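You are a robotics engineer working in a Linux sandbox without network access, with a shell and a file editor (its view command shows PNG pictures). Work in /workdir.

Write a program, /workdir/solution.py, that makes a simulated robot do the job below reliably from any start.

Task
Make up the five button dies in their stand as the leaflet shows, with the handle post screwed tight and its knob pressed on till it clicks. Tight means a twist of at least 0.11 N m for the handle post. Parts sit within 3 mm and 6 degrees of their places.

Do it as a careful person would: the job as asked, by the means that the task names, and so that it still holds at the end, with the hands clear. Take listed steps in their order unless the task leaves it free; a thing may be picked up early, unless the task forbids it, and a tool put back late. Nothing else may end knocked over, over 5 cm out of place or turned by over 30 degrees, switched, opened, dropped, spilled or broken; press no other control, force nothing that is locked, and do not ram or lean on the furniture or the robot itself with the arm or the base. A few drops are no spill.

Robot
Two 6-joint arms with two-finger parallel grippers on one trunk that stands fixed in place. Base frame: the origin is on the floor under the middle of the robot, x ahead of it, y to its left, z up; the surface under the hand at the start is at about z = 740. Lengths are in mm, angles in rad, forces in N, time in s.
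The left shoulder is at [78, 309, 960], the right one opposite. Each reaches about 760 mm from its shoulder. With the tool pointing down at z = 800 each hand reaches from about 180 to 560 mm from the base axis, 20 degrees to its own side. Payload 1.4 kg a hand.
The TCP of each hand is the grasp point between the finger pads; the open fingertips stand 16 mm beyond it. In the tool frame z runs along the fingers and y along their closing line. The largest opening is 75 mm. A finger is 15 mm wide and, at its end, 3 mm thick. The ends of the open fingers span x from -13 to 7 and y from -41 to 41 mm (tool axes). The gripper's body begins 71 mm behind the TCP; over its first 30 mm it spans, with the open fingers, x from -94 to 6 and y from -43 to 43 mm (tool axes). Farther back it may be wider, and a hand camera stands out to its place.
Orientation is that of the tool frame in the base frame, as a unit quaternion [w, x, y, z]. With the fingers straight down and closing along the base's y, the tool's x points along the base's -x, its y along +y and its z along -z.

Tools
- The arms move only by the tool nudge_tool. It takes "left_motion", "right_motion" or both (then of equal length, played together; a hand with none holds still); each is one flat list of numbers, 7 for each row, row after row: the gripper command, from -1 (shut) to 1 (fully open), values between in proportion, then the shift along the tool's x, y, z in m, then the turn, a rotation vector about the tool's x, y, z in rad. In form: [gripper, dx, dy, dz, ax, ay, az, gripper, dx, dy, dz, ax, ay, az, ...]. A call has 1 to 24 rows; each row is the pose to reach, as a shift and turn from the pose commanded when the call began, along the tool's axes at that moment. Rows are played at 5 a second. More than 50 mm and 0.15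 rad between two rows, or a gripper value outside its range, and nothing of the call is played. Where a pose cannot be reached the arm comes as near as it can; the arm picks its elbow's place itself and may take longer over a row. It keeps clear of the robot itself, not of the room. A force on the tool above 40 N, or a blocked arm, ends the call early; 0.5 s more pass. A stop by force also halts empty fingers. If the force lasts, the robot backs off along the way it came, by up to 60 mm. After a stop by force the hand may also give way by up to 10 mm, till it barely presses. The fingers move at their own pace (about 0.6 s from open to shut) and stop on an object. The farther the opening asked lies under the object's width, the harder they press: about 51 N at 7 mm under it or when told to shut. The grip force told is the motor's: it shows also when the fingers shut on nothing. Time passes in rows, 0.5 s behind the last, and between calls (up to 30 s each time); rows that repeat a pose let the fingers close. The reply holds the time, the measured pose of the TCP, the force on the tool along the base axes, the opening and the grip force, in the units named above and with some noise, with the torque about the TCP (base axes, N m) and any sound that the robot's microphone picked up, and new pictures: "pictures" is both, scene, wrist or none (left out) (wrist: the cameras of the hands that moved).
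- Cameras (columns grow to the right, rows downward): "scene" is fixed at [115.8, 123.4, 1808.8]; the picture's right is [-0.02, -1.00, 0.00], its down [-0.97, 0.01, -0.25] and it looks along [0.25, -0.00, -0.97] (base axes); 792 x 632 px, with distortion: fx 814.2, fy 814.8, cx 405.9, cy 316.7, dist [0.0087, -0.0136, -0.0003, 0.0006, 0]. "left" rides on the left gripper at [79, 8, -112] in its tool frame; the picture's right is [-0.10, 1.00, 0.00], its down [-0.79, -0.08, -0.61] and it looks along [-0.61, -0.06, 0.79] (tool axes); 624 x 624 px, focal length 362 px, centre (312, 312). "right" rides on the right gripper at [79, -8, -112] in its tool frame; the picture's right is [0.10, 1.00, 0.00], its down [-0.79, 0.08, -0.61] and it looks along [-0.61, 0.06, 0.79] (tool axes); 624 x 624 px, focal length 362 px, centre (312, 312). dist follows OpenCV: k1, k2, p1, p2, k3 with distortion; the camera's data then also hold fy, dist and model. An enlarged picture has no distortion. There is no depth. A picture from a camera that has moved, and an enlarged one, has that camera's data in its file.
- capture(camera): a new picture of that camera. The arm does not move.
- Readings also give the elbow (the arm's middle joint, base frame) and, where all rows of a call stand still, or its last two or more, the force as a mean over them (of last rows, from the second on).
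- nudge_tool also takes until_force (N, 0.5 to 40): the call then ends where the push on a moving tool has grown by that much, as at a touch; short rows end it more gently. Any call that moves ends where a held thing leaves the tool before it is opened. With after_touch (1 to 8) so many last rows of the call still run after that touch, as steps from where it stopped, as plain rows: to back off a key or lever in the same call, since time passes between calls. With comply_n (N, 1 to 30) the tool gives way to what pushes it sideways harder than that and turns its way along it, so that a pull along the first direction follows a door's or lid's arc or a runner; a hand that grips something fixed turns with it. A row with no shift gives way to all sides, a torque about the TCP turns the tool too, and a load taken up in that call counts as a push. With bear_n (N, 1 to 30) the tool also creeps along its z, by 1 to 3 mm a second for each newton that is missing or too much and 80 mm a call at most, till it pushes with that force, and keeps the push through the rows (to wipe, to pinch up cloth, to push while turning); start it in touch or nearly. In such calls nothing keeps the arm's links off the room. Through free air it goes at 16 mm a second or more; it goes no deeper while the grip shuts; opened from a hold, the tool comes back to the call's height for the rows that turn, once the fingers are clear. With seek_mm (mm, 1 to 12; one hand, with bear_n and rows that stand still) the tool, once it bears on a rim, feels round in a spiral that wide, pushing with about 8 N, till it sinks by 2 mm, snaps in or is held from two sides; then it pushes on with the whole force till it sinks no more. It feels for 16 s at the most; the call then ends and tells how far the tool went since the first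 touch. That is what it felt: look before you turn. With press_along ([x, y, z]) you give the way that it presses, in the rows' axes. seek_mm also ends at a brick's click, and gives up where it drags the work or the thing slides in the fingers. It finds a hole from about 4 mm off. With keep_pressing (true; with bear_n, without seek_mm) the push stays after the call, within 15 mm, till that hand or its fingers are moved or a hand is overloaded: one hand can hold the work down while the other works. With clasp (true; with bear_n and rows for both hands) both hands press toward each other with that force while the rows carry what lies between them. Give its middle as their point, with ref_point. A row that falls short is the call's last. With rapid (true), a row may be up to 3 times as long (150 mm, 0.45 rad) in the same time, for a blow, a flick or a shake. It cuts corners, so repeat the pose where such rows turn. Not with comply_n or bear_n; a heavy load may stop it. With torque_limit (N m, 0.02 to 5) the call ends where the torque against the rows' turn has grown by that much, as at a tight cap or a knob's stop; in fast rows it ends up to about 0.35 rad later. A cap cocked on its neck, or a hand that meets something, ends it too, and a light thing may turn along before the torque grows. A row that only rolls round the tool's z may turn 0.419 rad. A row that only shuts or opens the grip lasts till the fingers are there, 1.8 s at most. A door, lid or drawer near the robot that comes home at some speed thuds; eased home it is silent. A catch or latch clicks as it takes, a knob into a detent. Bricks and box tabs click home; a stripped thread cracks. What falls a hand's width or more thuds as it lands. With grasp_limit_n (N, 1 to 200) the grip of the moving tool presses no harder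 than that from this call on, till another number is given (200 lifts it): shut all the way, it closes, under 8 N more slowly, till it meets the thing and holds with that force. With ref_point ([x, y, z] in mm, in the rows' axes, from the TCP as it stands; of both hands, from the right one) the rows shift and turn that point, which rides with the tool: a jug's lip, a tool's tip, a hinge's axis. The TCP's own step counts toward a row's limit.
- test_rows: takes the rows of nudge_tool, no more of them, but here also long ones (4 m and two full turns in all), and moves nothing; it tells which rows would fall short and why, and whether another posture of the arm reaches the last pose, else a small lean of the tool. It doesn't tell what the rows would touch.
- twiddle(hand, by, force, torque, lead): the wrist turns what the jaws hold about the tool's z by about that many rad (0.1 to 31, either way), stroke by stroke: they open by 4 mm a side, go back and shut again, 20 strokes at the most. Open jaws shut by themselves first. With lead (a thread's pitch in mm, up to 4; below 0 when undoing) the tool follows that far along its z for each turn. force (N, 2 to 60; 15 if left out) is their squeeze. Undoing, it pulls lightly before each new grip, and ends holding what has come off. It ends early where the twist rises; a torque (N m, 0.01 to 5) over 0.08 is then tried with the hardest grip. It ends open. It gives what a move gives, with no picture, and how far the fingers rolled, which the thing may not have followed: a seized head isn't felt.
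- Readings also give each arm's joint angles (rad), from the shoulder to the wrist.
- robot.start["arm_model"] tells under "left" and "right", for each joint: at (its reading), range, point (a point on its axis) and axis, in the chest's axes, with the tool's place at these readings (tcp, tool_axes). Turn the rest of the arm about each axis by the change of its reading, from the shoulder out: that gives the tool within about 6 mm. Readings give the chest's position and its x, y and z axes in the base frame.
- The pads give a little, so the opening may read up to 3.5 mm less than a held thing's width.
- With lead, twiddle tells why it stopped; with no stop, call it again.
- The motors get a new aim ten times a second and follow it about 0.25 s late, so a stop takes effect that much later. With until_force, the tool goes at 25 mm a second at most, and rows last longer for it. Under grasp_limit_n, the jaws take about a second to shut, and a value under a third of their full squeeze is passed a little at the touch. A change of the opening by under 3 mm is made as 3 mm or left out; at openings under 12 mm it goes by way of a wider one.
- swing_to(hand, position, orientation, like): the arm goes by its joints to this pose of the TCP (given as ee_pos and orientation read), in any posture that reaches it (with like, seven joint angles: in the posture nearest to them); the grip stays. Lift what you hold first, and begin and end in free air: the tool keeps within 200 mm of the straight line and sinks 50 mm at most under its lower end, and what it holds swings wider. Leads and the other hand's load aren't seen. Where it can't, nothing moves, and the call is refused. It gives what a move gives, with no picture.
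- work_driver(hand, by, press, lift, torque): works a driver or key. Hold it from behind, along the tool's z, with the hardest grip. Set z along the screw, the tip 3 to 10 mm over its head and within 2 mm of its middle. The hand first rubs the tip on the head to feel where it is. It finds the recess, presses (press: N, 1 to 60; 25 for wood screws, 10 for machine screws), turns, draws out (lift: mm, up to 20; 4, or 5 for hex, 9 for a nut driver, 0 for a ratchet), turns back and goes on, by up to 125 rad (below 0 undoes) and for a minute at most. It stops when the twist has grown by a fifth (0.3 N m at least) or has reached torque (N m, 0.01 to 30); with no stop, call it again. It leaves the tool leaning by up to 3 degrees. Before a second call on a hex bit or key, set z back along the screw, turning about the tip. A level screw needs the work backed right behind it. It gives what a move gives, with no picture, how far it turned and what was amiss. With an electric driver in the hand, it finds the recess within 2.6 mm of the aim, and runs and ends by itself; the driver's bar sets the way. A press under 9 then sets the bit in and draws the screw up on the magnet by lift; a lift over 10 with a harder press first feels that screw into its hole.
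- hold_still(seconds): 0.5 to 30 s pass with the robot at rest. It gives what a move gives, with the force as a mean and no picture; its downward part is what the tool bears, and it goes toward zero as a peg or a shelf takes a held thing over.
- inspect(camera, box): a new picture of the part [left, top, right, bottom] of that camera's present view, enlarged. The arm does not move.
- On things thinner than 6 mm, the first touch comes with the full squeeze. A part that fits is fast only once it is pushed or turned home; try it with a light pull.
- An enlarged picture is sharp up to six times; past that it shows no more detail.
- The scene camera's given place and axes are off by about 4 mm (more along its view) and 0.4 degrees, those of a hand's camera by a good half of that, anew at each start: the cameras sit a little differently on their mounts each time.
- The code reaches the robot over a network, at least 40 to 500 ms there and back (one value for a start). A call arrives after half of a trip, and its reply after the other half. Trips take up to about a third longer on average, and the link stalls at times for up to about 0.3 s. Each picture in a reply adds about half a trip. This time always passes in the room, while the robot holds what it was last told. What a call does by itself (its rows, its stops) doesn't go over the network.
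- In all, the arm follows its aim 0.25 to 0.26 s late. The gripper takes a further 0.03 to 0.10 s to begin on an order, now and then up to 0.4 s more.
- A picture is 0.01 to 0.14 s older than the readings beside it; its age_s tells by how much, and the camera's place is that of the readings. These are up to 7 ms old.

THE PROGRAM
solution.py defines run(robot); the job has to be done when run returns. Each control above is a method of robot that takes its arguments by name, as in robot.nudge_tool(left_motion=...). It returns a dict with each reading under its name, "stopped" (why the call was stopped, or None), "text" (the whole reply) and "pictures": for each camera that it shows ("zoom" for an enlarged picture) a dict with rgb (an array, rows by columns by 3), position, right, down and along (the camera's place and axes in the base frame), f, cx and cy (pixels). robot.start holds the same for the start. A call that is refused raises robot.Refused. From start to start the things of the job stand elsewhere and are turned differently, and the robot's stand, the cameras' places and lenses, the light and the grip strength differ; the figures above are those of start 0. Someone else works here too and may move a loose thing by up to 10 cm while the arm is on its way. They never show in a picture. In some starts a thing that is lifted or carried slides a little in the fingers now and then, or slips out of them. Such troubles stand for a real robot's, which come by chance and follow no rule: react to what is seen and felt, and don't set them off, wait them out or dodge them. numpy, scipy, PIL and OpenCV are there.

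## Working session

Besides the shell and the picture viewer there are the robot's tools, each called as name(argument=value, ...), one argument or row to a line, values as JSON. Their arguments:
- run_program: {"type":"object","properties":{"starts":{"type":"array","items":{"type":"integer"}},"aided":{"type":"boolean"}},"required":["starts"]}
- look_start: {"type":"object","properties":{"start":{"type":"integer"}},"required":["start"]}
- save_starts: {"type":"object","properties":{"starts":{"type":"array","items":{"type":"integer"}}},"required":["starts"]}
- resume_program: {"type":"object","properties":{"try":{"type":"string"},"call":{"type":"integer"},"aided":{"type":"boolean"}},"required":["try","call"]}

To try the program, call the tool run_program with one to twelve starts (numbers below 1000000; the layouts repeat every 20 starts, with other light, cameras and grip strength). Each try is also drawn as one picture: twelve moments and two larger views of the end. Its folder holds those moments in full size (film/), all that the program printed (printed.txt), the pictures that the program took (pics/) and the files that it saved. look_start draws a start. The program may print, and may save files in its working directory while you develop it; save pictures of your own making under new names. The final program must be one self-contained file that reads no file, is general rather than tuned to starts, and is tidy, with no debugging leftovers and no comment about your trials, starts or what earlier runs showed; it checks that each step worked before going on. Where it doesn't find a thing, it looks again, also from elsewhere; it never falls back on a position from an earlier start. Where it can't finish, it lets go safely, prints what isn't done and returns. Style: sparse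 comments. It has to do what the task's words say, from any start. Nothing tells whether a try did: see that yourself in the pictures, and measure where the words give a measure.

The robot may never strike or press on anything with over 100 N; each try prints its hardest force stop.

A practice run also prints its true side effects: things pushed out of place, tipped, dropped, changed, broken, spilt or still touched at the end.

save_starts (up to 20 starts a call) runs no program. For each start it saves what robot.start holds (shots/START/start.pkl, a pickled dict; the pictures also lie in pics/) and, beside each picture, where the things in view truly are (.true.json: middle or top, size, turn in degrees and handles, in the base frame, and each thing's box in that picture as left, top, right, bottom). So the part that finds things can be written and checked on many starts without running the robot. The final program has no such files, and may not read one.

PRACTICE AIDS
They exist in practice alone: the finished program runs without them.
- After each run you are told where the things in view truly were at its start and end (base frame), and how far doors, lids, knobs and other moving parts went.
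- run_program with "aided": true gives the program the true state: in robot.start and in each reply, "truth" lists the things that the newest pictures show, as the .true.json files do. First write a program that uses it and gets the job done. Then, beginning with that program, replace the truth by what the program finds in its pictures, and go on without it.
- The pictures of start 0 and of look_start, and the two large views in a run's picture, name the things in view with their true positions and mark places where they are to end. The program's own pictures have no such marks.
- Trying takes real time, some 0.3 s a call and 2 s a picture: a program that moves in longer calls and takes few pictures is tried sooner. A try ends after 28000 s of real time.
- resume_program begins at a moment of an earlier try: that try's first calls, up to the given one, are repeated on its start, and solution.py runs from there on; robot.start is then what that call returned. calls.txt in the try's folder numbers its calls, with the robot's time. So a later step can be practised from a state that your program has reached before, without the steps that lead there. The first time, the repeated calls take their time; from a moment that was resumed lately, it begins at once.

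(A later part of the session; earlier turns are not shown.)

```bash
cd /workdir && head -c 29000 src/g_job.py
```

```text
class Job:
    def __init__(self, robot):
        self.robot, self.world = robot, World()
        self.arms = [Arm(robot, self.world.belief, side) for side in ("left", "right")]
        self.stand, self.planner = self.world.stand, Planner(self.world, self.arms[0].points[0])
        self.scene, self.scene_tone = Body(self.world.belief), self.arms[0].tone
        self.scene.put(Picture(robot.start["pictures"]["scene"]).pose, sigmas(3, 6, 0.3, 0.3))
        self.done, self.goal = [], None

    def attempt(self, action, *arguments):
        """The action's result, or None after a mishap."""
        try:
            return action(*arguments)
        except (Mishap, self.robot.Refused) as mishap:
            print(mishap)

    def missing(self, things=None):
        return [thing for thing in things or self.world.things if not thing.known]

    def overview(self, data=None):
        picture = Picture(data or self.robot.capture(camera="scene")["pictures"]["scene"])
        self.scene_tone, picture.pose = picture.balance(self.scene_tone), self.scene.pose()
        picture.mask_platform()
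        for arm in self.arms:
            arm.mask(picture)
        while found := self.world.search(picture, self.missing(self.world.furniture)):
            views = self.world.align(picture, self.scene, found, together=False)
            show("scene", picture, views)  # dbg

    def look(self, arm):
        """Corrects the belief by a picture and searches it for missing things; returns how well each thing fits."""
        world, belief, picture = self.world, self.world.belief, arm.picture()
        for part in world.parts:
            if part.parent is None:
                part.loosen(sigmas(0.1, 0, 0, 0))
        before = arm.tool()  # dbg
        prior = belief.copy()
        for _ in range(2):
            belief.x, belief.P = (a.copy() for a in prior)
            things = [t for t, _ in world.poses() if t is not world.leaflet]
            views = world.align(picture, arm.camera, [t for t in things if t.behind_fingers or t is arm.held])
            gone = [v.thing for v in views if v.thing.parent is None and v.thing is not arm.held and v.absent()]
            for thing in gone:
                thing.known = False
                note("lost", thing.name)  # dbg
            if not gone:
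                break
        views = [self.slid(arm, v) if v.thing.parent is arm else v for v in views if v.thing.known]
        found = world.search(picture, [t for t in self.missing() if t is not world.leaflet and not t.fallen])
        views += world.align(picture, arm.camera, found, together=False)
        for thing in found:
            thing.loosen(sigmas(1.5, 0, 0, 0))
        show(arm.side, picture, views, arm.tool().minus(before), found)  # dbg
        for view in views:
            world.vote(view)
        world.rename()
        return {view.thing: view.match() for view in views}

    def slid(self, arm, view):
        """Tests whether the held part has slid down in the fingers; returns the view that fits better."""
        world, part = self.world, view.thing
        tries = [world.settle(view.picture, part, view.pose.raised(-drop), world.poses(), sigmas(0.15, 1.2, 0.4, 0.4))
                 for drop in np.arange(0, min(part.shape.height - part.hold, 30), 2.5)]
        best = max(tries, key=View.match)
        if best.match() < view.match() + (0.1 if view.middle[2] - best.middle[2] > 1.2 else 0.25):
            return view
        note("SLID", view.match(), best.match(), best.pose.minus(view.pose))  # dbg
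        part.put(arm.pose().inv() @ best.pose, sigmas(0.8, 1, 1.5, 1.5), arm)
        return (world.align(view.picture, arm.camera, [part], together=False) or [best])[0]

    def travel(self, arm, goal):
        for other in self.arms:
            if other is not arm:
                self.park(other)
        self.goal = arm, goal
        self.go(arm, goal)

    def go(self, arm, goal):
        rows, end = self.planner.path(arm, goal)
        arrived = arm.play(rows) and arm.play(arm.line(arm.command, end, 1.6), until_force=25)
        self.check_hold(arm)
        if not arrived:
            reason = arm.stopped
            arm.shift(15 * UP)
            raise Mishap(f"the {arm.side} arm was stopped: {reason}")
        note("went", arm.side, len(rows), "lag", arm.command.minus(arm.reading)[:3], "off", arm.tool().minus(goal)[:3])  # dbg
        if not arm.in_step or norm(arm.command.p - arm.reading.p) > 14:
            arm.command, arm.in_step = arm.reading.moved(arm.LAG), True

    def park(self, arm, turn=40 * DEG):
        turn *= np.sign(arm.points[0, 1])
        goal = Pose(arm.points[0] * (1, 1, 0) + polar(290, turn, TABLE + 200), tool_axes(turn, 0))
        if norm(goal.p - arm.tool().p) > 40:
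            self.attempt(self.go, arm, goal)

    def view(self, point, distance=165, turn=0.0):
        """Looks at a point with the nearer hand that can; returns that arm or None."""
        for arm in sorted(self.arms, key=lambda a: a.radius(point)):
            goal = self.planner.viewpoint(arm, point, distance, turn)
            if goal:
                arm.opening = 75
                self.attempt(self.travel, arm, goal)
                return arm

    def find(self, things):
        """Looks from one place after another until these things are known."""
        world = self.world
        sweep = [np.array([x, y, TABLE]) for y in (100, 260, 420, 580, -60, -220, -380) for x in (220, 380, 520)]
        if self.missing(things) and self.missing(world.furniture):
            self.overview()
        for lap, (distance, turn) in enumerate(((165, 0.0), (125, 0.8), (125, -0.8))):
            if lap and CONFIG.get("laps") and self.missing(things): break  # dbg
            spots = [t.pose().p for t in self.missing(things) if t.placed]
            rest = [t.pose()([x, y, 0]) for t in world.trays if t.known for x in (-80, 80) for y in (-50, 50)] + sweep
            for spot in spots + (sorted(rest, key=lambda p: norm(p - spots[0])) if spots else rest):
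                if not self.missing(things):
                    return
                if arm := self.view(spot, distance, turn):
                    self.look(arm)
                    for part in self.missing(things):
                        if part in world.parts and self.stand.known and not part.known and (part.fallen or lap):
                            self.trace(arm, part)
        if self.missing(things):
            raise Unfinished("not found: " + ", ".join(t.name for t in self.missing(things)))

    def trace(self, arm, part):
        """Hunts for a fallen part in the last picture and takes it as found where closer looks agree."""
        world, least = self.world, 0.36 if part.kind == "anvil" else 0.45

        def support(view, views):
            cosines = [v.pose.R[:, 2] @ view.pose.R[:, 2] for v in views]
            alike = [v for v, c in zip(views, np.abs(cosines) if part.kind == "sleeve" else cosines)
                     if c > 0.97 and norm(v.middle - view.middle) < 9 and v.askew == view.askew]
            return max([v.score for v in alike] + [0.2])

        hunts, turns = [world.hunt(arm.seen, part)], [0.0, -1.2, 1.2]
        while True:
            scored = [(np.mean([support(v, views) for views in hunts]) + 0.01 * v.score, v) for v in sum(hunts, [])]
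            score, best = max(scored, key=lambda pair: pair[0], default=(0, None))
            if best: show("hunt", arm.seen, hunts[-1][:1]); note("hunt", part.name, float(score), best.middle, best.pose.R[:, 2], best.askew, np.array([v.score for v in hunts[-1][:4]]))  # dbg
            if score < least or (len(hunts) > 2 and score > least + 0.12) or not turns:
                break
            if arm := self.view(best.middle, 100, turns.pop()) or arm:
                self.look(arm)
                hunts.append(world.hunt(arm.seen, part, best.middle))
        if score >= least and not part.known:
            axis = best.pose.R[:, 2] * (-1 if part.kind == "sleeve" and best.pose.tilt() > np.pi / 2 else 1)
            pose = Pose(best.middle).facing(axis) @ Pose(-part.middle)
            part.put(pose, sigmas(4, 2.5, 4, 4) if best.askew else sigmas(4, 0.3, 0.5, 4 * abs(np.sin(pose.tilt()))))
            part.fallen = True
            note("TRACED", part.name, pose.p, pose.tilt() / DEG, best.askew)  # dbg
            self.look(arm)

    def survey(self):
        world, pictures = self.world, self.robot.start["pictures"]
        self.overview(pictures["scene"])
        for arm in self.arms:
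            picture = arm.picture(pictures[arm.side])
            picture.blocked[:] = 0
            views = world.align(picture, arm.camera, [arm.fingers], together=False)
            show("fingers", picture, views, arm.fingers.local().minus(Pose()))  # dbg
        for turn in (40 * DEG, 85 * DEG, 0):
            if self.missing(world.furniture):
                for arm in self.arms:
                    self.park(arm, turn)
                self.overview()
        spots = [t.pose()([x, 0, 0]) for t in world.trays if t.known for x in (-55, 70)]
        for spot in sorted(spots + [self.stand.pose().p] * self.stand.known, key=lambda p: p[1]):
            if arm := self.view(spot):
                self.look(arm)
        self.find([self.stand] + world.parts)

    def seat(self, part, height=0.0):
        return Pose(self.stand.pose()(part.seat + height * UP))

    def pick(self, arm, part, grasp):
        planner, part.width = self.planner, part.breadth(grasp)
        arm.opening = min(part.width + 18, 75)
        for _ in range(4):
            costs = planner.costs(arm, part, part.pose(), grasp)
            if not np.isfinite(costs.min()):
                raise Mishap(f"no room to grasp the {part.name}")
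            yaw = YAWS[costs.argmin()]
            turned = Pose(R=rot(yaw * UP)) @ grasp
            rise = part.rise(part.pose() @ turned)
            over = (part.pose() @ turned).raised(rise - 10).moved(10 * arm.slant(part.pose().p))
            aside = planner.stand_off(arm, over, part.pose().p + (-part.shape.radius, 0, part.hold))
            self.travel(arm, over.moved(aside).raised(min(aside[0], 10)))
            if self.look(arm).get(part, 0) < self.world.SEEN or not part.known:
                part.known = False
                raise Mishap(f"the {part.name} is not where it was")
            goal = part.pose() @ turned
            still_free = planner.costs(arm, part, part.pose(), grasp, [yaw])[0] < costs.min() + 3
            if still_free and norm((goal.p + aside - arm.tool().p)[:2]) < 12:
                break
        else:
            raise Mishap(f"the hand did not get over the {part.name}")
        if not arm.ease(goal.raised(rise - (8 if aside.any() else 12)), goal, step=2.5, until_force=20):
            arm.shift(rise * UP)
            raise Mishap(f"the fingers met something at the {part.name}")
        note("at grasp off", arm.tool().minus(goal)[:3], "lag", arm.command.minus(arm.reading)[:3], aside[0])  # dbg
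        self.take_hold(arm, part)

    def in_hand(self, arm):
        """The tool's pose over the place on which the held part is to rest, turned to heading 0."""
        part = arm.held
        grasp = part.pose().inv() @ arm.tool()
        if part.lean is not None:
            return part.resting(tool_axes(0, part.lean) @ grasp.R.T) @ grasp
        return Pose(R=rot(-heading(grasp.R) * UP)) @ grasp

    def aim(self, arm, place, yaw):
        return Pose(place.p, rot(yaw * UP)) @ self.in_hand(arm)

    def check_hold(self, arm):
        part = arm.held
        if part and arm.gap < 0.55 * part.width:
            part.put(Pose(part.pose().p * (1, 1, 0) + TABLE * UP), sigmas(50, 1, 1, 0))
            part.lose()
            arm.held, part.behind_fingers = None, True
            note("SLIP", part.name, part.pose().p, arm.tool().p); self.robot.capture(camera="scene")  # dbg
            arm.shift(25 * UP)
            raise Mishap(f"the {part.name} slipped out of the fingers")

    def bring(self, arm, place, height, yaws=YAWS):
        """Carries the held part to `height` over a place and looks; returns the hand's heading."""
        part, slide = arm.held, 15 * (arm.held.kind == "post")
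        for _ in range(4):
            planned, grasp = place(), self.in_hand(arm)
            if part.lean is None:
                grasp = Pose(part.hold * UP, grasp.R) @ Pose(-FINGERTIP)
            else:
                grasp = grasp.raised(2)
            costs = self.planner.costs(arm, part, planned, grasp, yaws)
            if not np.isfinite(costs.min()):
                raise Mishap(f"no room to put the {part.name}")
            yaw = yaws[costs.argmin()]
            self.travel(arm, self.aim(arm, planned.raised(height + slide).moved(10 * arm.slant(planned.p)), yaw))
            self.look(arm)
            note("in hand", (arm.tool().inv() @ part.pose())(part.hold * UP), (arm.tool().inv() @ part.pose()).R[:, 2])  # dbg
            still_free = self.planner.costs(arm, part, place(), grasp, [yaw])[0] < costs.min() + 3
            if still_free and norm((self.aim(arm, place(), yaw).p - arm.tool().p)[:2]) < 12:
                return yaw
        raise Mishap(f"the {part.name} did not get over its place")

    def let_go(self, arm, part):
        part.attach(None)
        arm.grip(min(part.width + 12, 75))
        arm.held, part.behind_fingers = None, True
        arm.shift((part.rise(arm.tool()) + 2) * UP)

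    def lower(self, arm, depth):
        """Lowers the held part by about `depth` and on until it rests, then takes the push off again."""
        arm.shift(-(depth + 1) * UP, 2.0, until_force=25)
        for _ in range(4):
            before = arm.reading.p[2]
            arm.shift(-3 * UP, 1.5, until_force=25)
            note("lower", before - arm.reading.p[2], arm.force, arm.command.minus(arm.reading)[:3])  # dbg
            if before - arm.reading.p[2] < 1:
                break
        arm.shift(2.5 * UP)

    def set_down(self, arm, spot, yaws=YAWS):
        part = arm.held
        yaw = self.bring(arm, lambda: spot, 6, yaws)
        arm.ease(self.aim(arm, spot.raised(5), yaw), until_force=20)
        self.lower(arm, arm.tool().p[2] - self.aim(arm, spot, yaw).p[2])
        note("set down", arm.tool().p - self.aim(arm, spot, yaw).p, part.pose().tilt() / DEG, arm.force)  # dbg
        self.check_hold(arm)
        self.let_go(arm, part)
        if part.lean is None:
            part.put(Pose(part.pose().p * (1, 1, 0) + spot.p[2] * UP), sigmas(2.5, 0.15, 0.2, 0))
            part.fallen = False
        else:
            part.lose()

    def put_aside(self, arm):
        """Frees the hand after a mishap."""
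        part = arm.held
        if part.entered:
            return self.let_go(arm, part)
        for spot in islice(self.planner.free_spots(part, [arm]), 12):
            self.attempt(self.set_down, arm, spot)
            if not arm.held:
                return
        self.lower(arm, part.pose().p[2] - part.extent(-part.pose().R[2]) - self.world.floor(part.pose().p[None])[0])
        self.let_go(arm, part)
        part.lose()

    def enter(self, arm):
        """Brings the held part's foot into what guides it."""
        part = arm.held

        def off():
            return part.pose().p - self.seat(part, part.depth).p

        for attempt in range(6):
            yaw = self.bring(arm, lambda: self.seat(part), part.depth + 2)
            if not self.stand.known:
                raise Mishap("the stand is not where it was")
            arm.ease(self.aim(arm, self.seat(part, part.depth + 2), yaw))
            self.check_hold(arm)
            self.look(arm)
            note("above seen", off(), part.pose().tilt() / DEG)  # dbg
            if norm(off()[:2]) > 2.0 + 0.5 * attempt:
                continue
            arm.shift(-(off()[2] + 7) * UP, 1.5, until_force=25)
            for _ in range(3):
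                note("pushed", off(), arm.force)  # dbg
                self.check_hold(arm)
                if off()[2] < -3:
                    part.entered = part.kind in FASTENED
                    return
                self.look(arm)
                note("blocked", off())  # dbg
                across = off() * (1, 1, 0)
                arm.shift(-across - 2 * unit(across) - 1.5 * UP, 0.8)
        raise Mishap(f"the {part.name} does not go in")

    def seated(self, arm, part):
        """Whether the part sits in its place, seen by this arm where it is and, in doubt, from elsewhere."""
        fit = 0
        for turn, doubt in ((None, sigmas(0.5, 4, 2, 0)), (0.8, sigmas(2, 8, 5, 0)), (-0.8, sigmas(2, 8, 5, 0))):
            arm = self.view(self.seat(part, part.middle[2]).p, 90, turn) if turn else arm
            if arm:
                part.put(Pose(part.seat), doubt, self.stand)
                fit, pose = self.look(arm).get(part, 0), part.local()
                off = pose.p - part.seat
                note("seated?", part.name, off, pose.tilt() / DEG, fit)  # dbg
                if fit > 0.5 and norm(off[:2]) < 2 and -4 < off[2] < 3.5 and pose.tilt() < 5 * DEG:
                    part.put(Pose(np.r_[pose.p[:2], part.seat[2]]), sigmas(0.25, 0.15, 0.4, 0), self.stand)
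                    part.fallen = False
                    return True
        if fit < 0.5 and not part.entered:
            part.lose()
        return False

    def drop_in(self, arm):
        part = arm.held
        self.enter(arm)
        arm.shift((self.seat(part).p[2] - part.pose().p[2] - 3) * UP, 2.0, until_force=25)
        note("home", part.pose().p - self.seat(part).p, arm.force)  # dbg
        self.let_go(arm, part)

    def press_on(self, arm):
        knob = arm.held
        arm.sounds.clear()
        if not knob.entered:
            self.enter(arm)
        start = arm.command
        while "snap" not in arm.sounds and arm.force[2] < 35 and start.p[2] - arm.command.p[2] < 90 and not arm.stopped:
            arm.shift(-5 * UP, 1.7)
            note("press", knob.pose().p - self.seat(knob).p, arm.force, arm.command.minus(arm.reading)[:3])  # dbg
        arm.shift((arm.reading.p[2] - arm.command.p[2] - 4) * UP)
        self.let_go(arm, knob)
        knob.fast = "snap" in arm.sounds
        if not knob.fast:
            raise Mishap("the knob did not click")

    def take_hold(self, arm, part):
        """Shuts the fingers on a part that stands between them and sees how it sits."""
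        world = self.world
        arm.grip(0)
        note("gap", arm.gap, part.width)  # dbg
        if part.kind in SIZED and not part.fallen:
            part.votes += [4 * (abs(arm.gap + 1.2 - 2 * t.shape.radius) < 1.3) for t in world.sizes(part.kind)]
        if not -3.5 < arm.gap - part.width < 0.6:
            empty = arm.gap < 0.4 * part.width
            arm.grip(min(part.width + 18, 75))
            arm.shift(part.rise(arm.tool()) * UP)
            if not part.parent and (empty or part.fallen):
                world.empty += [part.pose()(part.middle)] if empty else []
                part.known = False
            world.rename()
            raise Mishap(f"the fingers missed the {part.name}")
        arm.held, part.behind_fingers = part, False
        if part.parent is None:
            part.loosen(sigmas(1.8, 1, 3, 3) if part.fallen else sigmas(1.2, 0.2, 1.5, 0))
        self.look(arm)
        part.attach(arm)
        part.loosen(sigmas(0.15, 0.15, 0.4, 0.4))
        note("in hand", (arm.tool().inv() @ part.pose())(part.hold * UP), (arm.tool().inv() @ part.pose()).R[:, 2])  # dbg

    def swivel(self, arm, grasp, foot, yaw, press=0.0, step=0.13, **options):
        """Turns the hand to a heading about the upright axis through `foot`."""
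        middle = arm.azimuth(foot.p)
        first, yaw = middle + wrap(np.array([heading(arm.tool().R), yaw]) - middle)
        yaws = np.linspace(first, yaw, int(abs(yaw - first) / step) + 2)[1:]
        goals = [Pose(foot.p, rot(a * UP)) @ grasp for a in yaws]
        rows = [arm.command]
        for goal, q in zip(goals, arm.solve(goals)[0]):
            rows += arm.line(rows[-1], arm.reading_for(goal, q).moved(arm.LAG - press * UP), 30, 0.145)
        return arm.play(rows[1:], **options)

    def tight(self, arm, post):
        """Twists in small steps; True once the wrist bears well over the twist asked for."""
        grasp, foot, yaw = self.in_hand(arm), post.pose(), heading(arm.tool().R)
        for i in range(1, 15):
            self.swivel(arm, grasp, foot, yaw - 0.03 * i, 2.0)
            arm.play([arm.command] * 3)
            note("twist", arm.torque, arm.command.minus(arm.reading)[5] * 100)  # dbg
            if arm.torque[2] > TWIST + 0.16:
                return True
        return False

    def screw(self, arm, grasp):
        post, stand = arm.held, self.stand
        if not post.entered:
            self.enter(arm)
            arm.shift(-5 * UP, 1.5)
        turned = 0.0

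        def foot():
            return self.seat(post, stand.pose().inv()(post.pose().p)[2] - post.seat[2])

        while turned < 60:
            first, last = self.planner.stroke(arm, post, foot(), grasp)
            if not arm.held:
                for _ in range(2):
                    self.swivel(arm, grasp, foot(), first)
                    self.look(arm)
                    if norm((arm.tool() @ grasp.inv()).p - foot().p) < 4:
                        break
                self.take_hold(arm, post)
            stopped = not self.swivel(arm, self.in_hand(arm), foot(), last, 3.0, torque_limit=0.22)
            turned += max(first - last, 0.7)
            post.attach(stand)
            post.loosen(sigmas(0.5, 1.5, 1, 0))
            stand.loosen(sigmas(1.5, 0, 0, 2))
            self.look(arm)
            note("stroke", turned, first, last, stopped, post.local().p - post.seat, post.local().tilt() / DEG, arm.torque)  # dbg
            tight = stopped and post.local().p[2] - post.seat[2] < 1.5 and self.tight(arm, post)
            arm.grip(post.width + 20)
            arm.held, post.behind_fingers = None, True
            if tight:
                post.fast = True
                costs = self.planner.costs(arm, post, foot(), grasp)
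                self.swivel(arm, grasp, foot(), YAWS[costs.argmin()])
                return self.let_go(arm, post)
        raise Unfinished("the post does not come tight")

    def advance(self, part):
        """Takes the part one step on; True once it sits in its place."""
        def from_seat():
            return norm((part.pose().p - self.seat(part).p)[:2])

        self.find([self.stand])
        if part.placed and not part.known and from_seat() < 20 and self.seated(None, part) and part.fast:
            return True
        self.find([part])
        part.entered, part.width = part.entered and from_seat() < 6, 2 * part.shape.radius
        step = self.planner.route(self.arms, part, self.seat(part)) or self.planner.righting(self.arms, part)
        if not step:
            part.lose()
            raise Mishap(f"no hand can take the {part.name}")
        arm, part.lean = step.arm, step.lean
        self.pick(arm, part, step.grasp)
        if step.spot:
            self.set_down(arm, step.spot, step.yaws)
            return False
        if part.kind == "post":
            self.screw(arm, step.grasp)
        elif part.kind == "knob":
            self.press_on(arm)
        else:
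            self.drop_in(arm)
        return self.seated(arm, part)

    def fit(self, part):
        self.planner.shunned, self.world.empty = [], []
        for _ in range(18):
            self.goal = None
            fitted = self.attempt(self.advance, part)
            if fitted:
                return
            if fitted is None and self.goal:
                self.planner.shunned.append(self.goal)
            self.free_hands()
        raise Unfinished(f"the {part.name} could not be fitted")

    def free_hands(self):
        for arm in self.arms:
            if arm.held:
                self.put_aside(arm)

    def review(self):
        """Looks the stand over; a topmost part that does not show in its place is to be done again."""
        fits = {}
        for turn in (0.7, -0.7):
            self.find([self.stand])
            if arm := self.view(self.stand.pose()(70 * UP), 120, turn):
                fits.update({thing: max(fit, fits.get(thing, 0)) for thing, fit in self.look(arm).items()})
        for part in self.done[:]:
            if part.kind in ("plunger", "knob") and fits.get(part, 0) < 0.45:
                note("REVIEW", part.name, fits.get(part))  # dbg
                self.done.remove(part)
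                part.lose()

    def assemble(self):
        for part in self.world.parts:
            if part not in self.done:
                checkpoint(self, part.name)  # dbg
                if CONFIG.get("on"): go_on(self, part); continue  # dbg
                self.fit(part)
                self.done.append(part)

    def work(self):
        if self.stand.placed: self.survey = lambda: None  # dbg
        self.survey()
        self.assemble()
        if _S.get("bad"): return  # dbg
        self.review()
        self.assemble()

    def withdraw(self):
        self.attempt(self.free_hands)
        for arm in self.arms:
            self.park(arm)


def run(robot):
    job = Job(robot)
    try:
        job.attempt(job.work)
    except Unfinished as reason:
        print(reason)
    job.withdraw()
    left = [part.name for part in job.world.parts if part not in job.done]
    print("Not done: " + ", ".join(left) if left else "The dies are made up.")
```

```bash
cd /workdir && tail -c +29001 src/g_job.py; cat src/z_debug.py
```

```text
import pickle as _pk, time as _tm, traceback as _tb, io as _io, os as _os, sys as _sys
np.set_printoptions(suppress=True, linewidth=220, precision=2)
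_S = dict(n=0, log=[], out=None, t0=_tm.time(), t=0.0, truth={})
def note(*a):
    s = '%4d ' % _S['n'] + ' '.join('%.2f' % x if isinstance(x, float) else str(x) for x in a)
    if _S['out'] is None: _S['out'] = open('notes.txt', 'w')
    _S['out'].write(s + '\n'); _S['out'].flush()
_print = print
def print(*a): note('PRINT', *a); _print(_S['n'], *a)
def _short(t): return t.kind[0] + str(list(DIES).index(t.colour)) if getattr(t, 'colour', '') else t.name
def show(tag, picture, views, d=None, found=()):
    note('look', tag, ' '.join('%s%s:%.0f' % ('+' if v.thing in found else '', _short(v.thing), 100 * v.match()) + ('/%.1f' % v.share if v.share < .6 else '') for v in views), *(() if d is None else (d[:3].round(1), (d[3:] / DEG).round(1))))
    im = cv2.resize(picture.rgb[:, :, ::-1].astype(np.uint8), None, fx=2, fy=2, interpolation=cv2.INTER_CUBIC)
    for v in views:
        for u in v.uv: cv2.circle(im, tuple(np.rint((u * 2 + .5) * 16).astype(int)), 20, (255, 0, 255) if v.thing.behind_fingers else (255, 255, 0), -1, cv2.LINE_AA, 4)
    cv2.imwrite('o%04d_%s.jpg' % (_S['n'], tag), im, [cv2.IMWRITE_JPEG_QUALITY, 85])
    job = _S.get('job')
    if job and tag in ('left', 'right'):
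        arm = job.arms[tag == 'right']
        _S['log'].append(('state', _S['n'], dict(n=_S['n'], side=tag, camera=(picture.pose.p, picture.pose.R), tool=(arm.tool().p, arm.tool().R), gap=arm.gap, tone=arm.tone,
            poses={i: (t.pose().p, t.pose().R, t.known, t.parent is job.stand) for i, t in enumerate(job.world.things) if t.placed})))
    _S['log'].append(('look', _S['n'], tag, (picture.pose.p, picture.pose.R), [(v.thing.name, v.pose.p, v.pose.R, v.match(), v.share) for v in views]))
class _P(_pk.Pickler):
    def persistent_id(self, o):
        if isinstance(o, _Robot): return 'robot'
        if isinstance(o, type) and globals().get(o.__name__) is o and o.__module__ == Job.__module__: return o.__name__
class _U(_pk.Unpickler):
    def persistent_load(self, k): return _S['robot'] if k == 'robot' else globals()[k]
def checkpoint(job, tag):
    note('=====', tag, 'sim %.0f real %.0f cpu %.0f' % (_S['t'], _tm.time() - _S['t0'], _tm.process_time()))
    job.world.last = None; job.__dict__.pop('survey', 0)
    for a in job.arms: a.seen = None
    with open('cp%04d.pkl' % _S['n'], 'wb') as f: _P(f).dump(job)
    _dump()
def _dump(): _pk.dump(_S['log'], open('log.pkl', 'wb'))
class _Robot:
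    def __init__(self, r): self.r, self.start, self.Refused = r, r.start, r.Refused
    def __getattr__(self, k):
        f = getattr(self.r, k)
        def call(**a):
            try: r = f(**a)
            except self.Refused as e: note('REFUSED', k, e); raise
            finally: _S['n'] += 1
            _S['t'] = r.get('time_s', _S['t'])
            c = {x: y for x, y in r.items() if x != 'pictures'}; c['pictures'] = {x: {u: w for u, w in y.items() if u != 'rgb'} for x, y in (r.get('pictures') or {}).items()}
            _S['log'].append(('call', _S['n'], k, a, c))
            extra = [l for l in r['text'].splitlines() if not l.startswith(('left_', 'right_', 'time_s', 'chest', 'left joints', 'right joints'))]
            if extra and k != 'capture': note('   text', k, ' | '.join(extra)[:400])
            return r
        return call
def go_on(job, part):
    job.done.append(part)
    if any(t.colour == part.colour for t in _S.setdefault('bad', [])): return
    try: job.fit(part)
    except Unfinished as e:
        print('FAILED', part.name, e); _S['bad'].append(part); job.robot.capture(camera='scene')
        if any(a.held for a in job.arms) or len(_S['bad']) > int(CONFIG['on']): raise
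_run, _look = run, Job.look
def _looking(job, arm): _S['job'] = job; return _look(job, arm)
Job.look = _looking
def run(robot):
    _S['robot'] = r = _Robot(robot)
    _pk.dump(dict(robot.start), open('start.pkl', 'wb'))
    try:
        if 'cp' in CONFIG:
            job = _U(open('/workdir/runs/' + CONFIG['cp'], 'rb')).load(); _S['n'] = int(CONFIG['cp'][-8:-4])
            w = job.world; w.__dict__.setdefault('empty', [])
            for t, f in zip(w.things, [make_stand(Belief()), make_leaflet(Belief()), make_tray(Belief()), make_tray(Belief())] + make_parts(Belief())):
                for k, v in f.__dict__.items():
                    if k in ('shapes', 'shape', 'width', 'middle', 'radius', 'swatches', 'slack', 'seat', 'depth', 'hold', 'turns', 'marks', 'waist', 'tipping') or not hasattr(t, k): setattr(t, k, v)
            globals()['Job'].__new__ = staticmethod(lambda c, *a: job); Job.__init__ = lambda *a: None
        if 'exp' in CONFIG: exec(open('/workdir/' + CONFIG['exp']).read(), globals()); experiment(Job(r))
        else: _run(r)
    except Exception:
        note(_tb.format_exc()); _print(_tb.format_exc()[-600:])
    note('END sim %.0f real %.0f cpu %.0f rss %d' % (_S['t'], _tm.time() - _S['t0'], _tm.process_time(), __import__('resource').getrusage(0).ru_maxrss / 1024)); _dump()
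```

run_program(
  starts=[45,48,54,41,43,56,57,59],
)

```text
start 45: the program ran to its end; ended at 2940 s after 890 calls; force stops 0; side effects: none; picture: runs/025_start45/film.png
truly, at the start (base frame, mm): die stand middle [339.0, 171.0, 759.0], turned 109.0 degrees; smallest anvil middle [258.0, 437.0, 758.0], turned -93.0 degrees; smallest brass sleeve middle [233.0, -58.0, 759.0], turned -91.0 degrees; yellow plunger middle [415.0, -208.0, 762.0], turned -91.0 degrees; small anvil middle [325.0, -59.0, 758.0], turned -91.0 degrees; small brass sleeve middle [354.0, 506.0, 759.0], turned -93.0 degrees; green plunger middle [450.0, 574.0, 762.0], turned -93.0 degrees; medium anvil middle [350.0, 432.0, 758.0], turned -93.0 degrees; medium brass sleeve middle [417.0, -60.0, 759.0], turned -91.0 degrees; red plunger middle [359.0, 580.0, 762.0], turned -93.0 degrees; large anvil middle [323.0, -207.0, 758.0], turned -91.0 degrees; large brass sleeve middle [262.0, 511.0, 759.0], turned -93.0 degrees; blue plunger middle [324.0, -133.0, 762.0], turned -91.0 degrees; largest anvil middle [446.0, 500.0, 758.0], turned -93.0 degrees; largest brass sleeve middle [232.0, -132.0, 759.0], turned -91.0 degrees; black plunger middle [442.0, 426.0, 762.0], turned -93.0 degrees
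truly, at the end (base frame, mm): die stand middle [339.0, 171.0, 759.0], turned 109.0 degrees; smallest anvil middle [400.0, 153.0, 780.0], turned 162.0 degrees; smallest brass sleeve middle [400.0, 153.0, 793.0], turned -30.0 degrees; yellow plunger middle [415.0, -208.0, 762.0], turned -91.0 degrees; small brass sleeve middle [375.0, 223.0, 793.0], turned 132.0 degrees; green plunger middle [451.0, 574.0, 762.0], turned -93.0 degrees; medium anvil middle [300.0, 222.0, 780.0], turned -138.0 degrees; medium brass sleeve middle [300.0, 222.0, 793.0], turned -120.0 degrees; red plunger middle [359.0, 580.0, 762.0], turned -93.0 degrees; large anvil middle [244.0, -99.0, 761.0], turned -126.0 degrees; large brass sleeve middle [263.0, 511.0, 759.0], turned -93.0 degrees; blue plunger middle [324.0, -133.0, 762.0], turned -91.0 degrees; largest anvil middle [340.0, 107.0, 780.0], turned -154.0 degrees; largest brass sleeve middle [389.0, 397.0, 764.0], turned -25.0 degrees; black plunger middle [393.0, 403.0, 792.0], turned -108.0 degrees; handle post middle [385.0, -11.0, 766.0], turned 178.0 degrees
120 the post slipped out of the fingers
259 FAILED post not found: post
301 the blue anvil slipped out of the fingers
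420 FAILED blue anvil not found: blue anvil
527 the green sleeve slipped out of the fingers
586 the black plunger slipped out of the fingers
600 the fingers missed the black plunger
607 the fingers missed the black plunger
610 the black plunger is not where it was
625 the black plunger is not where it was
643 the fingers missed the black plunger
646 the black plunger is not where it was
661 the fingers missed the black plunger
669 the fingers missed the black plunger
696 the black plunger slipped out of the fingers
783 the black plunger slipped out of the fingers
887 FAILED black plunger not found: black plunger
888 not found: black plunger

start 48: the program ran to its end; ended at 2417 s after 848 calls; force stops 0; side effects: none; picture: runs/025_start48/film.png
truly, at the start (base frame, mm): die stand middle [348.0, 165.0, 759.0], turned -15.0 degrees; smallest anvil middle [296.0, 424.0, 758.0], turned -89.0 degrees; smallest brass sleeve middle [303.0, -83.0, 759.0], turned -84.0 degrees; yellow plunger middle [502.0, -211.0, 762.0], turned -84.0 degrees; small anvil middle [395.0, -73.0, 758.0], turned -84.0 degrees; small brass sleeve middle [387.0, 499.0, 759.0], turned -89.0 degrees; green plunger middle [478.0, 574.0, 762.0], turned -89.0 degrees; medium anvil middle [388.0, 425.0, 758.0], turned -89.0 degrees; medium brass sleeve middle [486.0, -64.0, 759.0], turned -84.0 degrees; red plunger middle [386.0, 573.0, 762.0], turned -89.0 degrees; large anvil middle [410.0, -220.0, 758.0], turned -84.0 degrees; large brass sleeve middle [295.0, 498.0, 759.0], turned -89.0 degrees; blue plunger middle [402.0, -147.0, 762.0], turned -84.0 degrees; largest anvil middle [479.0, 500.0, 758.0], turned -89.0 degrees; largest brass sleeve middle [311.0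, -156.0, 759.0], turned -84.0 degrees; black plunger middle [480.0, 426.0, 762.0], turned -89.0 degrees
truly, at the end (base frame, mm): die stand middle [347.0, 165.0, 759.0], turned -15.0 degrees; smallest brass sleeve middle [297.0, 124.0, 793.0], turned 153.0 degrees; yellow plunger middle [297.0, 124.0, 813.0], turned -69.0 degrees; small brass sleeve middle [370.0, 105.0, 793.0], turned -165.0 degrees; green plunger middle [369.0, 105.0, 812.0], turned -161.0 degrees; medium brass sleeve middle [411.0, 168.0, 793.0], turned -9.0 degrees; red plunger middle [411.0, 168.0, 813.0], turned -149.0 degrees; large brass sleeve middle [363.0, 227.0, 793.0], turned -104.0 degrees; blue plunger middle [363.0, 227.0, 813.0], turned -24.0 degrees; largest brass sleeve middle [293.0, 200.0, 793.0], turned -67.0 degrees; black plunger middle [293.0, 199.0, 813.0], turned -100.0 degrees; handle post middle [347.0, 165.0, 814.0], turned -25.0 degrees; handle knob middle [347.0, 165.0, 867.0], turned -128.0 degrees; cream die tray middle [387.0, 499.0, 746.0], turned -89.0 degrees; grey die tray middle [402.0, -147.0, 746.0], turned -84.0 degrees
188 the blue anvil slipped out of the fingers
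395 the yellow sleeve slipped out of the fingers
524 the black plunger slipped out of the fingers
539 the black plunger is not where it was
555 the black plunger is not where it was
573 the black plunger is not where it was
753 the yellow plunger slipped out of the fingers
802 the knob slipped out of the fingers

start 54: the program ran to its end; ended at 2647 s after 902 calls; force stops 0; side effects: none; picture: runs/025_start54/film.png
truly, at the start (base frame, mm): die stand middle [474.0, 79.0, 759.0], turned -131.0 degrees; smallest anvil middle [401.0, 289.0, 758.0], turned -89.0 degrees; smallest brass sleeve middle [389.0, -130.0, 759.0], turned -90.0 degrees; yellow plunger middle [574.0, -276.0, 762.0], turned -90.0 degrees; small anvil middle [481.0, -129.0, 758.0], turned -90.0 degrees; small brass sleeve middle [492.0, 365.0, 759.0], turned -89.0 degrees; green plunger middle [582.0, 441.0, 762.0], turned -89.0 degrees; medium anvil middle [493.0, 291.0, 758.0], turned -89.0 degrees; medium brass sleeve middle [573.0, -128.0, 759.0], turned -90.0 degrees; red plunger middle [490.0, 439.0, 762.0], turned -89.0 degrees; large anvil middle [482.0, -277.0, 758.0], turned -90.0 degrees; large brass sleeve middle [400.0, 363.0, 759.0], turned -89.0 degrees; blue plunger middle [482.0, -203.0, 762.0], turned -90.0 degrees; largest anvil middle [584.0, 367.0, 758.0], turned -89.0 degrees; largest brass sleeve middle [390.0, -204.0, 759.0], turned -90.0 degrees; black plunger middle [585.0, 293.0, 762.0], turned -89.0 degrees
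truly, at the end (base frame, mm): die stand middle [474.0, 79.0, 759.0], turned -131.0 degrees; smallest brass sleeve middle [459.0, 141.0, 793.0], turned 45.0 degrees; yellow plunger middle [460.0, 141.0, 813.0], turned -14.0 degrees; small brass sleeve middle [411.0, 83.0, 793.0], turned -178.0 degrees; green plunger middle [411.0, 84.0, 813.0], turned -132.0 degrees; medium brass sleeve middle [449.0, 19.0, 793.0], turned -44.0 degrees; red plunger middle [449.0, 19.0, 813.0], turned -118.0 degrees; large brass sleeve middle [523.0, 37.0, 793.0], turned -134.0 degrees; blue plunger middle [523.0, 37.0, 812.0], turned -59.0 degrees; largest brass sleeve middle [528.0, 112.0, 793.0], turned 0.0 degrees; black plunger middle [528.0, 111.0, 813.0], turned -88.0 degrees; handle post middle [474.0, 79.0, 814.0], turned -59.0 degrees; handle knob middle [474.0, 79.0, 867.0], turned -30.0 degrees; cream die tray middle [489.0, 363.0, 746.0], turned -88.0 degrees; grey die tray middle [482.0, -204.0, 746.0], turned -89.0 degrees
148 the black anvil slipped out of the fingers
258 the yellow anvil slipped out of the fingers
390 the yellow anvil slipped out of the fingers
602 the yellow sleeve slipped out of the fingers
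784 the yellow plunger slipped out of the fingers

start 41: the program ran to its end; ended at 2210 s after 731 calls; force stops 0; side effects: none; picture: runs/025_start41/film.png
truly, at the start (base frame, mm): die stand middle [365.0, 30.0, 759.0], turned 89.0 degrees; smallest anvil middle [270.0, 309.0, 758.0], turned -85.0 degrees; smallest brass sleeve middle [243.0, -247.0, 759.0], turned -82.0 degrees; yellow plunger middle [445.0, -370.0, 762.0], turned -82.0 degrees; small anvil middle [334.0, -235.0, 758.0], turned -82.0 degrees; small brass sleeve middle [356.0, 390.0, 759.0], turned -85.0 degrees; green plunger middle [442.0, 471.0, 762.0], turned -85.0 degrees; medium anvil middle [362.0, 316.0, 758.0], turned -85.0 degrees; medium brass sleeve middle [426.0, -223.0, 759.0], turned -82.0 degrees; red plunger middle [350.0, 464.0, 762.0], turned -85.0 degrees; large anvil middle [354.0, -382.0, 758.0], turned -82.0 degrees; large brass sleeve middle [264.0, 383.0, 759.0], turned -85.0 degrees; blue plunger middle [344.0, -308.0, 762.0], turned -82.0 degrees; largest anvil middle [447.0, 397.0, 758.0], turned -85.0 degrees; largest brass sleeve middle [253.0, -321.0, 759.0], turned -82.0 degrees; black plunger middle [453.0, 324.0, 762.0], turned -85.0 degrees
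truly, at the end (base frame, mm): die stand middle [365.0, 29.0, 759.0], turned 89.0 degrees; smallest anvil middle [416.0, -10.0, 780.0], turned -71.0 degrees; smallest brass sleeve middle [416.0, -10.0, 793.0], turned -156.0 degrees; yellow plunger middle [449.0, -125.0, 758.0], turned -172.0 degrees; small anvil middle [348.0, -251.0, 756.0], turned -120.0 degrees; small brass sleeve middle [356.0, 390.0, 759.0], turned -85.0 degrees; green plunger middle [442.0, 471.0, 762.0], turned -85.0 degrees; medium brass sleeve middle [347.0, 90.0, 793.0], turned -22.0 degrees; red plunger middle [346.0, 90.0, 813.0], turned 169.0 degrees; large anvil middle [340.0, -388.0, 760.0], turned 176.0 degrees; large brass sleeve middle [264.0, 383.0, 759.0], turned -85.0 degrees; blue plunger middle [344.0, -308.0, 762.0], turned -82.0 degrees; largest brass sleeve middle [344.0, -32.0, 793.0], turned 67.0 degrees; black plunger middle [344.0, -32.0, 813.0], turned -157.0 degrees; handle post middle [365.0, 29.0, 814.0], turned -98.0 degrees; handle knob middle [263.0, -394.0, 759.0], turned -82.0 degrees
178 the blue anvil slipped out of the fingers
338 FAILED blue anvil not found: blue anvil
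366 the green anvil is not where it was
460 FAILED green anvil not found: green anvil
547 the black plunger is not where it was
608 the yellow plunger slipped out of the fingers
728 FAILED yellow plunger not found: yellow plunger
729 not found: yellow plunger

start 43: the program ran to its end; ended at 2434 s after 837 calls; force stops 0; side effects: none; picture: runs/025_start43/film.png
truly, at the start (base frame, mm): die stand middle [278.0, 159.0, 759.0], turned 62.0 degrees; smallest anvil middle [207.0, 427.0, 758.0], turned -93.0 degrees; smallest brass sleeve middle [206.0, -47.0, 759.0], turned -96.0 degrees; yellow plunger middle [372.0, -215.0, 762.0], turned -96.0 degrees; small anvil middle [297.0, -57.0, 758.0], turned -96.0 degrees; small brass sleeve middle [303.0, 496.0, 759.0], turned -93.0 degrees; green plunger middle [398.0, 565.0, 762.0], turned -93.0 degrees; medium anvil middle [298.0, 422.0, 758.0], turned -93.0 degrees; medium brass sleeve middle [389.0, -68.0, 759.0], turned -96.0 degrees; red plunger middle [307.0, 570.0, 762.0], turned -93.0 degrees; large anvil middle [281.0, -204.0, 758.0], turned -96.0 degrees; large brass sleeve middle [211.0, 501.0, 759.0], turned -93.0 degrees; blue plunger middle [289.0, -131.0, 762.0], turned -96.0 degrees; largest anvil middle [394.0, 491.0, 758.0], turned -93.0 degrees; largest brass sleeve middle [198.0, -121.0, 759.0], turned -96.0 degrees; black plunger middle [390.0, 417.0, 762.0], turned -93.0 degrees
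truly, at the end (base frame, mm): die stand middle [278.0, 159.0, 759.0], turned 62.0 degrees; smallest brass sleeve middle [306.0, 100.0, 793.0], turned -142.0 degrees; yellow plunger middle [306.0, 100.0, 813.0], turned -81.0 degrees; small brass sleeve middle [340.0, 167.0, 793.0], turned -152.0 degrees; green plunger middle [340.0, 167.0, 813.0], turned -153.0 degrees; medium brass sleeve middle [289.0, 222.0, 793.0], turned -128.0 degrees; red plunger middle [288.0, 222.0, 813.0], turned -154.0 degrees; large brass sleeve middle [221.0, 188.0, 793.0], turned -62.0 degrees; blue plunger middle [221.0, 188.0, 813.0], turned 52.0 degrees; largest brass sleeve middle [231.0, 114.0, 793.0], turned -65.0 degrees; black plunger middle [231.0, 114.0, 813.0], turned 147.0 degrees; handle post middle [278.0, 159.0, 814.0], turned -38.0 degrees; handle knob middle [278.0, 159.0, 867.0], turned -20.0 degrees; cream die tray middle [303.0, 496.0, 746.0], turned -93.0 degrees; grey die tray middle [289.0, -131.0, 746.0], turned -96.0 degrees
331 the yellow anvil slipped out of the fingers
490 the red sleeve slipped out of the fingers
664 the blue plunger slipped out of the fingers

start 56: the program ran to its end; ended at 2093 s after 744 calls; force stops 0; side effects: none; picture: runs/025_start56/film.png
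truly, at the start (base frame, mm): die stand middle [453.0, 36.0, 759.0], turned 170.0 degrees; smallest anvil middle [353.0, 219.0, 758.0], turned -88.0 degrees; smallest brass sleeve middle [361.0, -187.0, 759.0], turned -95.0 degrees; yellow plunger middle [533.0, -349.0, 762.0], turned -95.0 degrees; small anvil middle [453.0, -194.0, 758.0], turned -95.0 degrees; small brass sleeve middle [442.0, 296.0, 759.0], turned -88.0 degrees; green plunger middle [532.0, 373.0, 762.0], turned -88.0 degrees; medium anvil middle [445.0, 222.0, 758.0], turned -88.0 degrees; medium brass sleeve middle [545.0, -201.0, 759.0], turned -95.0 degrees; red plunger middle [440.0, 370.0, 762.0], turned -88.0 degrees; large anvil middle [441.0, -341.0, 758.0], turned -95.0 degrees; large brass sleeve middle [351.0, 293.0, 759.0], turned -88.0 degrees; blue plunger middle [447.0, -268.0, 762.0], turned -95.0 degrees; largest anvil middle [534.0, 299.0, 758.0], turned -88.0 degrees; largest brass sleeve middle [355.0, -260.0, 759.0], turned -95.0 degrees; black plunger middle [537.0, 225.0, 762.0], turned -88.0 degrees
truly, at the end (base frame, mm): die stand middle [453.0, 36.0, 759.0], turned 170.0 degrees; smallest brass sleeve middle [499.0, 81.0, 793.0], turned 173.0 degrees; yellow plunger middle [499.0, 82.0, 812.0], turned -34.0 degrees; small brass sleeve middle [425.0, 94.0, 793.0], turned -73.0 degrees; green plunger middle [425.0, 93.0, 813.0], turned -47.0 degrees; medium brass sleeve middle [389.0, 28.0, 793.0], turned -94.0 degrees; red plunger middle [389.0, 28.0, 813.0], turned -178.0 degrees; large brass sleeve middle [441.0, -27.0, 793.0], turned -164.0 degrees; blue plunger middle [441.0, -27.0, 813.0], turned -108.0 degrees; largest brass sleeve middle [509.0, 6.0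, 793.0], turned -5.0 degrees; black plunger middle [510.0, 6.0, 812.0], turned -118.0 degrees; handle post middle [453.0, 36.0, 814.0], turned 57.0 degrees; handle knob middle [453.0, 36.0, 867.0], turned -21.0 degrees; cream die tray middle [443.0, 296.0, 746.0], turned -88.0 degrees; grey die tray middle [447.0, -268.0, 746.0], turned -94.0 degrees
225 the green anvil slipped out of the fingers
408 the yellow sleeve slipped out of the fingers
419 no room to grasp the yellow sleeve
568 the green plunger slipped out of the fingers

start 57: the program ran to its end; ended at 6504 s after 1188 calls; force stops 0; side effects: none; picture: runs/025_start57/film.png
truly, at the start (base frame, mm): die stand middle [354.0, 43.0, 759.0], turned -12.0 degrees; smallest anvil middle [231.0, 301.0, 758.0], turned -91.0 degrees; smallest brass sleeve middle [230.0, -220.0, 759.0], turned -90.0 degrees; yellow plunger middle [414.0, -369.0, 762.0], turned -90.0 degrees; small anvil middle [322.0, -220.0, 758.0], turned -90.0 degrees; small brass sleeve middle [324.0, 372.0, 759.0], turned -91.0 degrees; green plunger middle [418.0, 444.0, 762.0], turned -91.0 degrees; medium anvil middle [323.0, 299.0, 758.0], turned -91.0 degrees; medium brass sleeve middle [414.0, -221.0, 759.0], turned -90.0 degrees; red plunger middle [326.0, 446.0, 762.0], turned -91.0 degrees; large anvil middle [322.0, -368.0, 758.0], turned -90.0 degrees; large brass sleeve middle [232.0, 375.0, 759.0], turned -91.0 degrees; blue plunger middle [322.0, -294.0, 762.0], turned -90.0 degrees; largest anvil middle [416.0, 370.0, 758.0], turned -91.0 degrees; largest brass sleeve middle [230.0, -294.0, 759.0], turned -90.0 degrees; black plunger middle [415.0, 296.0, 762.0], turned -91.0 degrees
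truly, at the end (base frame, mm): die stand middle [354.0, 43.0, 759.0], turned -12.0 degrees; smallest anvil middle [307.0, 0.0, 780.0], turned -75.0 degrees; smallest brass sleeve middle [307.0, 0.0, 793.0], turned -29.0 degrees; yellow plunger middle [307.0, 0.0, 813.0], turned -30.0 degrees; small brass sleeve middle [379.0, -16.0, 793.0], turned -152.0 degrees; green plunger middle [379.0, -15.0, 813.0], turned -152.0 degrees; medium brass sleeve middle [418.0, 49.0, 793.0], turned -135.0 degrees; red plunger middle [418.0, 49.0, 813.0], turned -167.0 degrees; large brass sleeve middle [367.0, 106.0, 793.0], turned 108.0 degrees; blue plunger middle [367.0, 106.0, 813.0], turned -75.0 degrees; largest anvil middle [409.0, 362.0, 763.0], turned 163.0 degrees; largest brass sleeve middle [230.0, -294.0, 759.0], turned -90.0 degrees; black plunger middle [421.0, 287.0, 762.0], turned -91.0 degrees; handle post middle [384.0, -189.0, 757.0], turned -90.0 degrees; handle knob middle [230.0, -368.0, 759.0], turned -90.0 degrees; cream die tray middle [329.0, 362.0, 746.0], turned -91.0 degrees
38 the post slipped out of the fingers
76 no hand can take the post
114 no hand can take the post
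152 no hand can take the post
199 no hand can take the post
240 no hand can take the post
281 no hand can take the post
322 no hand can take the post
366 no hand can take the post
407 no hand can take the post
451 no hand can take the post
492 no hand can take the post
536 no hand can take the post
583 no hand can take the post
624 no hand can take the post
665 no hand can take the post
682 no hand can take the post
723 no hand can take the post
723 FAILED post the post could not be fitted
742 the black anvil slipped out of the fingers
898 FAILED black anvil not found: black anvil
996 the blue sleeve slipped out of the fingers
1060 the green sleeve slipped out of the fingers

start 59: the program ran to its end; ended at 2250 s after 735 calls; force stops 0; side effects: none; picture: runs/025_start59/film.png
truly, at the start (base frame, mm): die stand middle [293.0, 144.0, 759.0], turned -97.0 degrees; smallest anvil middle [242.0, 331.0, 758.0], turned -93.0 degrees; smallest brass sleeve middle [233.0, -125.0, 759.0], turned -87.0 degrees; yellow plunger middle [425.0, -263.0, 762.0], turned -87.0 degrees; small anvil middle [325.0, -120.0, 758.0], turned -87.0 degrees; small brass sleeve middle [337.0, 400.0, 759.0], turned -93.0 degrees; green plunger middle [433.0, 470.0, 762.0], turned -93.0 degrees; medium anvil middle [334.0, 327.0, 758.0], turned -93.0 degrees; medium brass sleeve middle [417.0, -115.0, 759.0], turned -87.0 degrees; red plunger middle [341.0, 474.0, 762.0], turned -93.0 degrees; large anvil middle [333.0, -268.0, 758.0], turned -87.0 degrees; large brass sleeve middle [246.0, 404.0, 759.0], turned -93.0 degrees; blue plunger middle [329.0, -194.0, 762.0], turned -87.0 degrees; largest anvil middle [429.0, 396.0, 758.0], turned -93.0 degrees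; largest brass sleeve middle [237.0, -199.0, 759.0], turned -87.0 degrees; black plunger middle [426.0, 323.0, 762.0], turned -93.0 degrees
truly, at the end (base frame, mm): die stand middle [294.0, 144.0, 759.0], turned -97.0 degrees; smallest brass sleeve middle [247.0, 187.0, 793.0], turned -40.0 degrees; yellow plunger middle [247.0, 188.0, 813.0], turned -57.0 degrees; small brass sleeve middle [237.0, 114.0, 793.0], turned -62.0 degrees; green plunger middle [238.0, 114.0, 813.0], turned -168.0 degrees; medium brass sleeve middle [305.0, 81.0, 793.0], turned -87.0 degrees; red plunger middle [305.0, 81.0, 813.0], turned -35.0 degrees; large brass sleeve middle [357.0, 136.0, 793.0], turned 147.0 degrees; blue plunger middle [357.0, 136.0, 813.0], turned -57.0 degrees; largest brass sleeve middle [320.0, 202.0, 793.0], turned 39.0 degrees; black plunger middle [320.0, 201.0, 813.0], turned -63.0 degrees; handle post middle [294.0, 144.0, 814.0], turned -166.0 degrees; handle knob middle [294.0, 144.0, 867.0], turned -133.0 degrees; cream die tray middle [338.0, 401.0, 746.0], turned -93.0 degrees; grey die tray middle [329.0, -194.0, 746.0], turned -87.0 degrees
49 the post slipped out of the fingers
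239 the blue anvil slipped out of the fingers
364 the black sleeve slipped out of the fingers
388 the black sleeve slipped out of the fingers
484 the green sleeve slipped out of the fingers
588 the red plunger slipped out of the fingers
```

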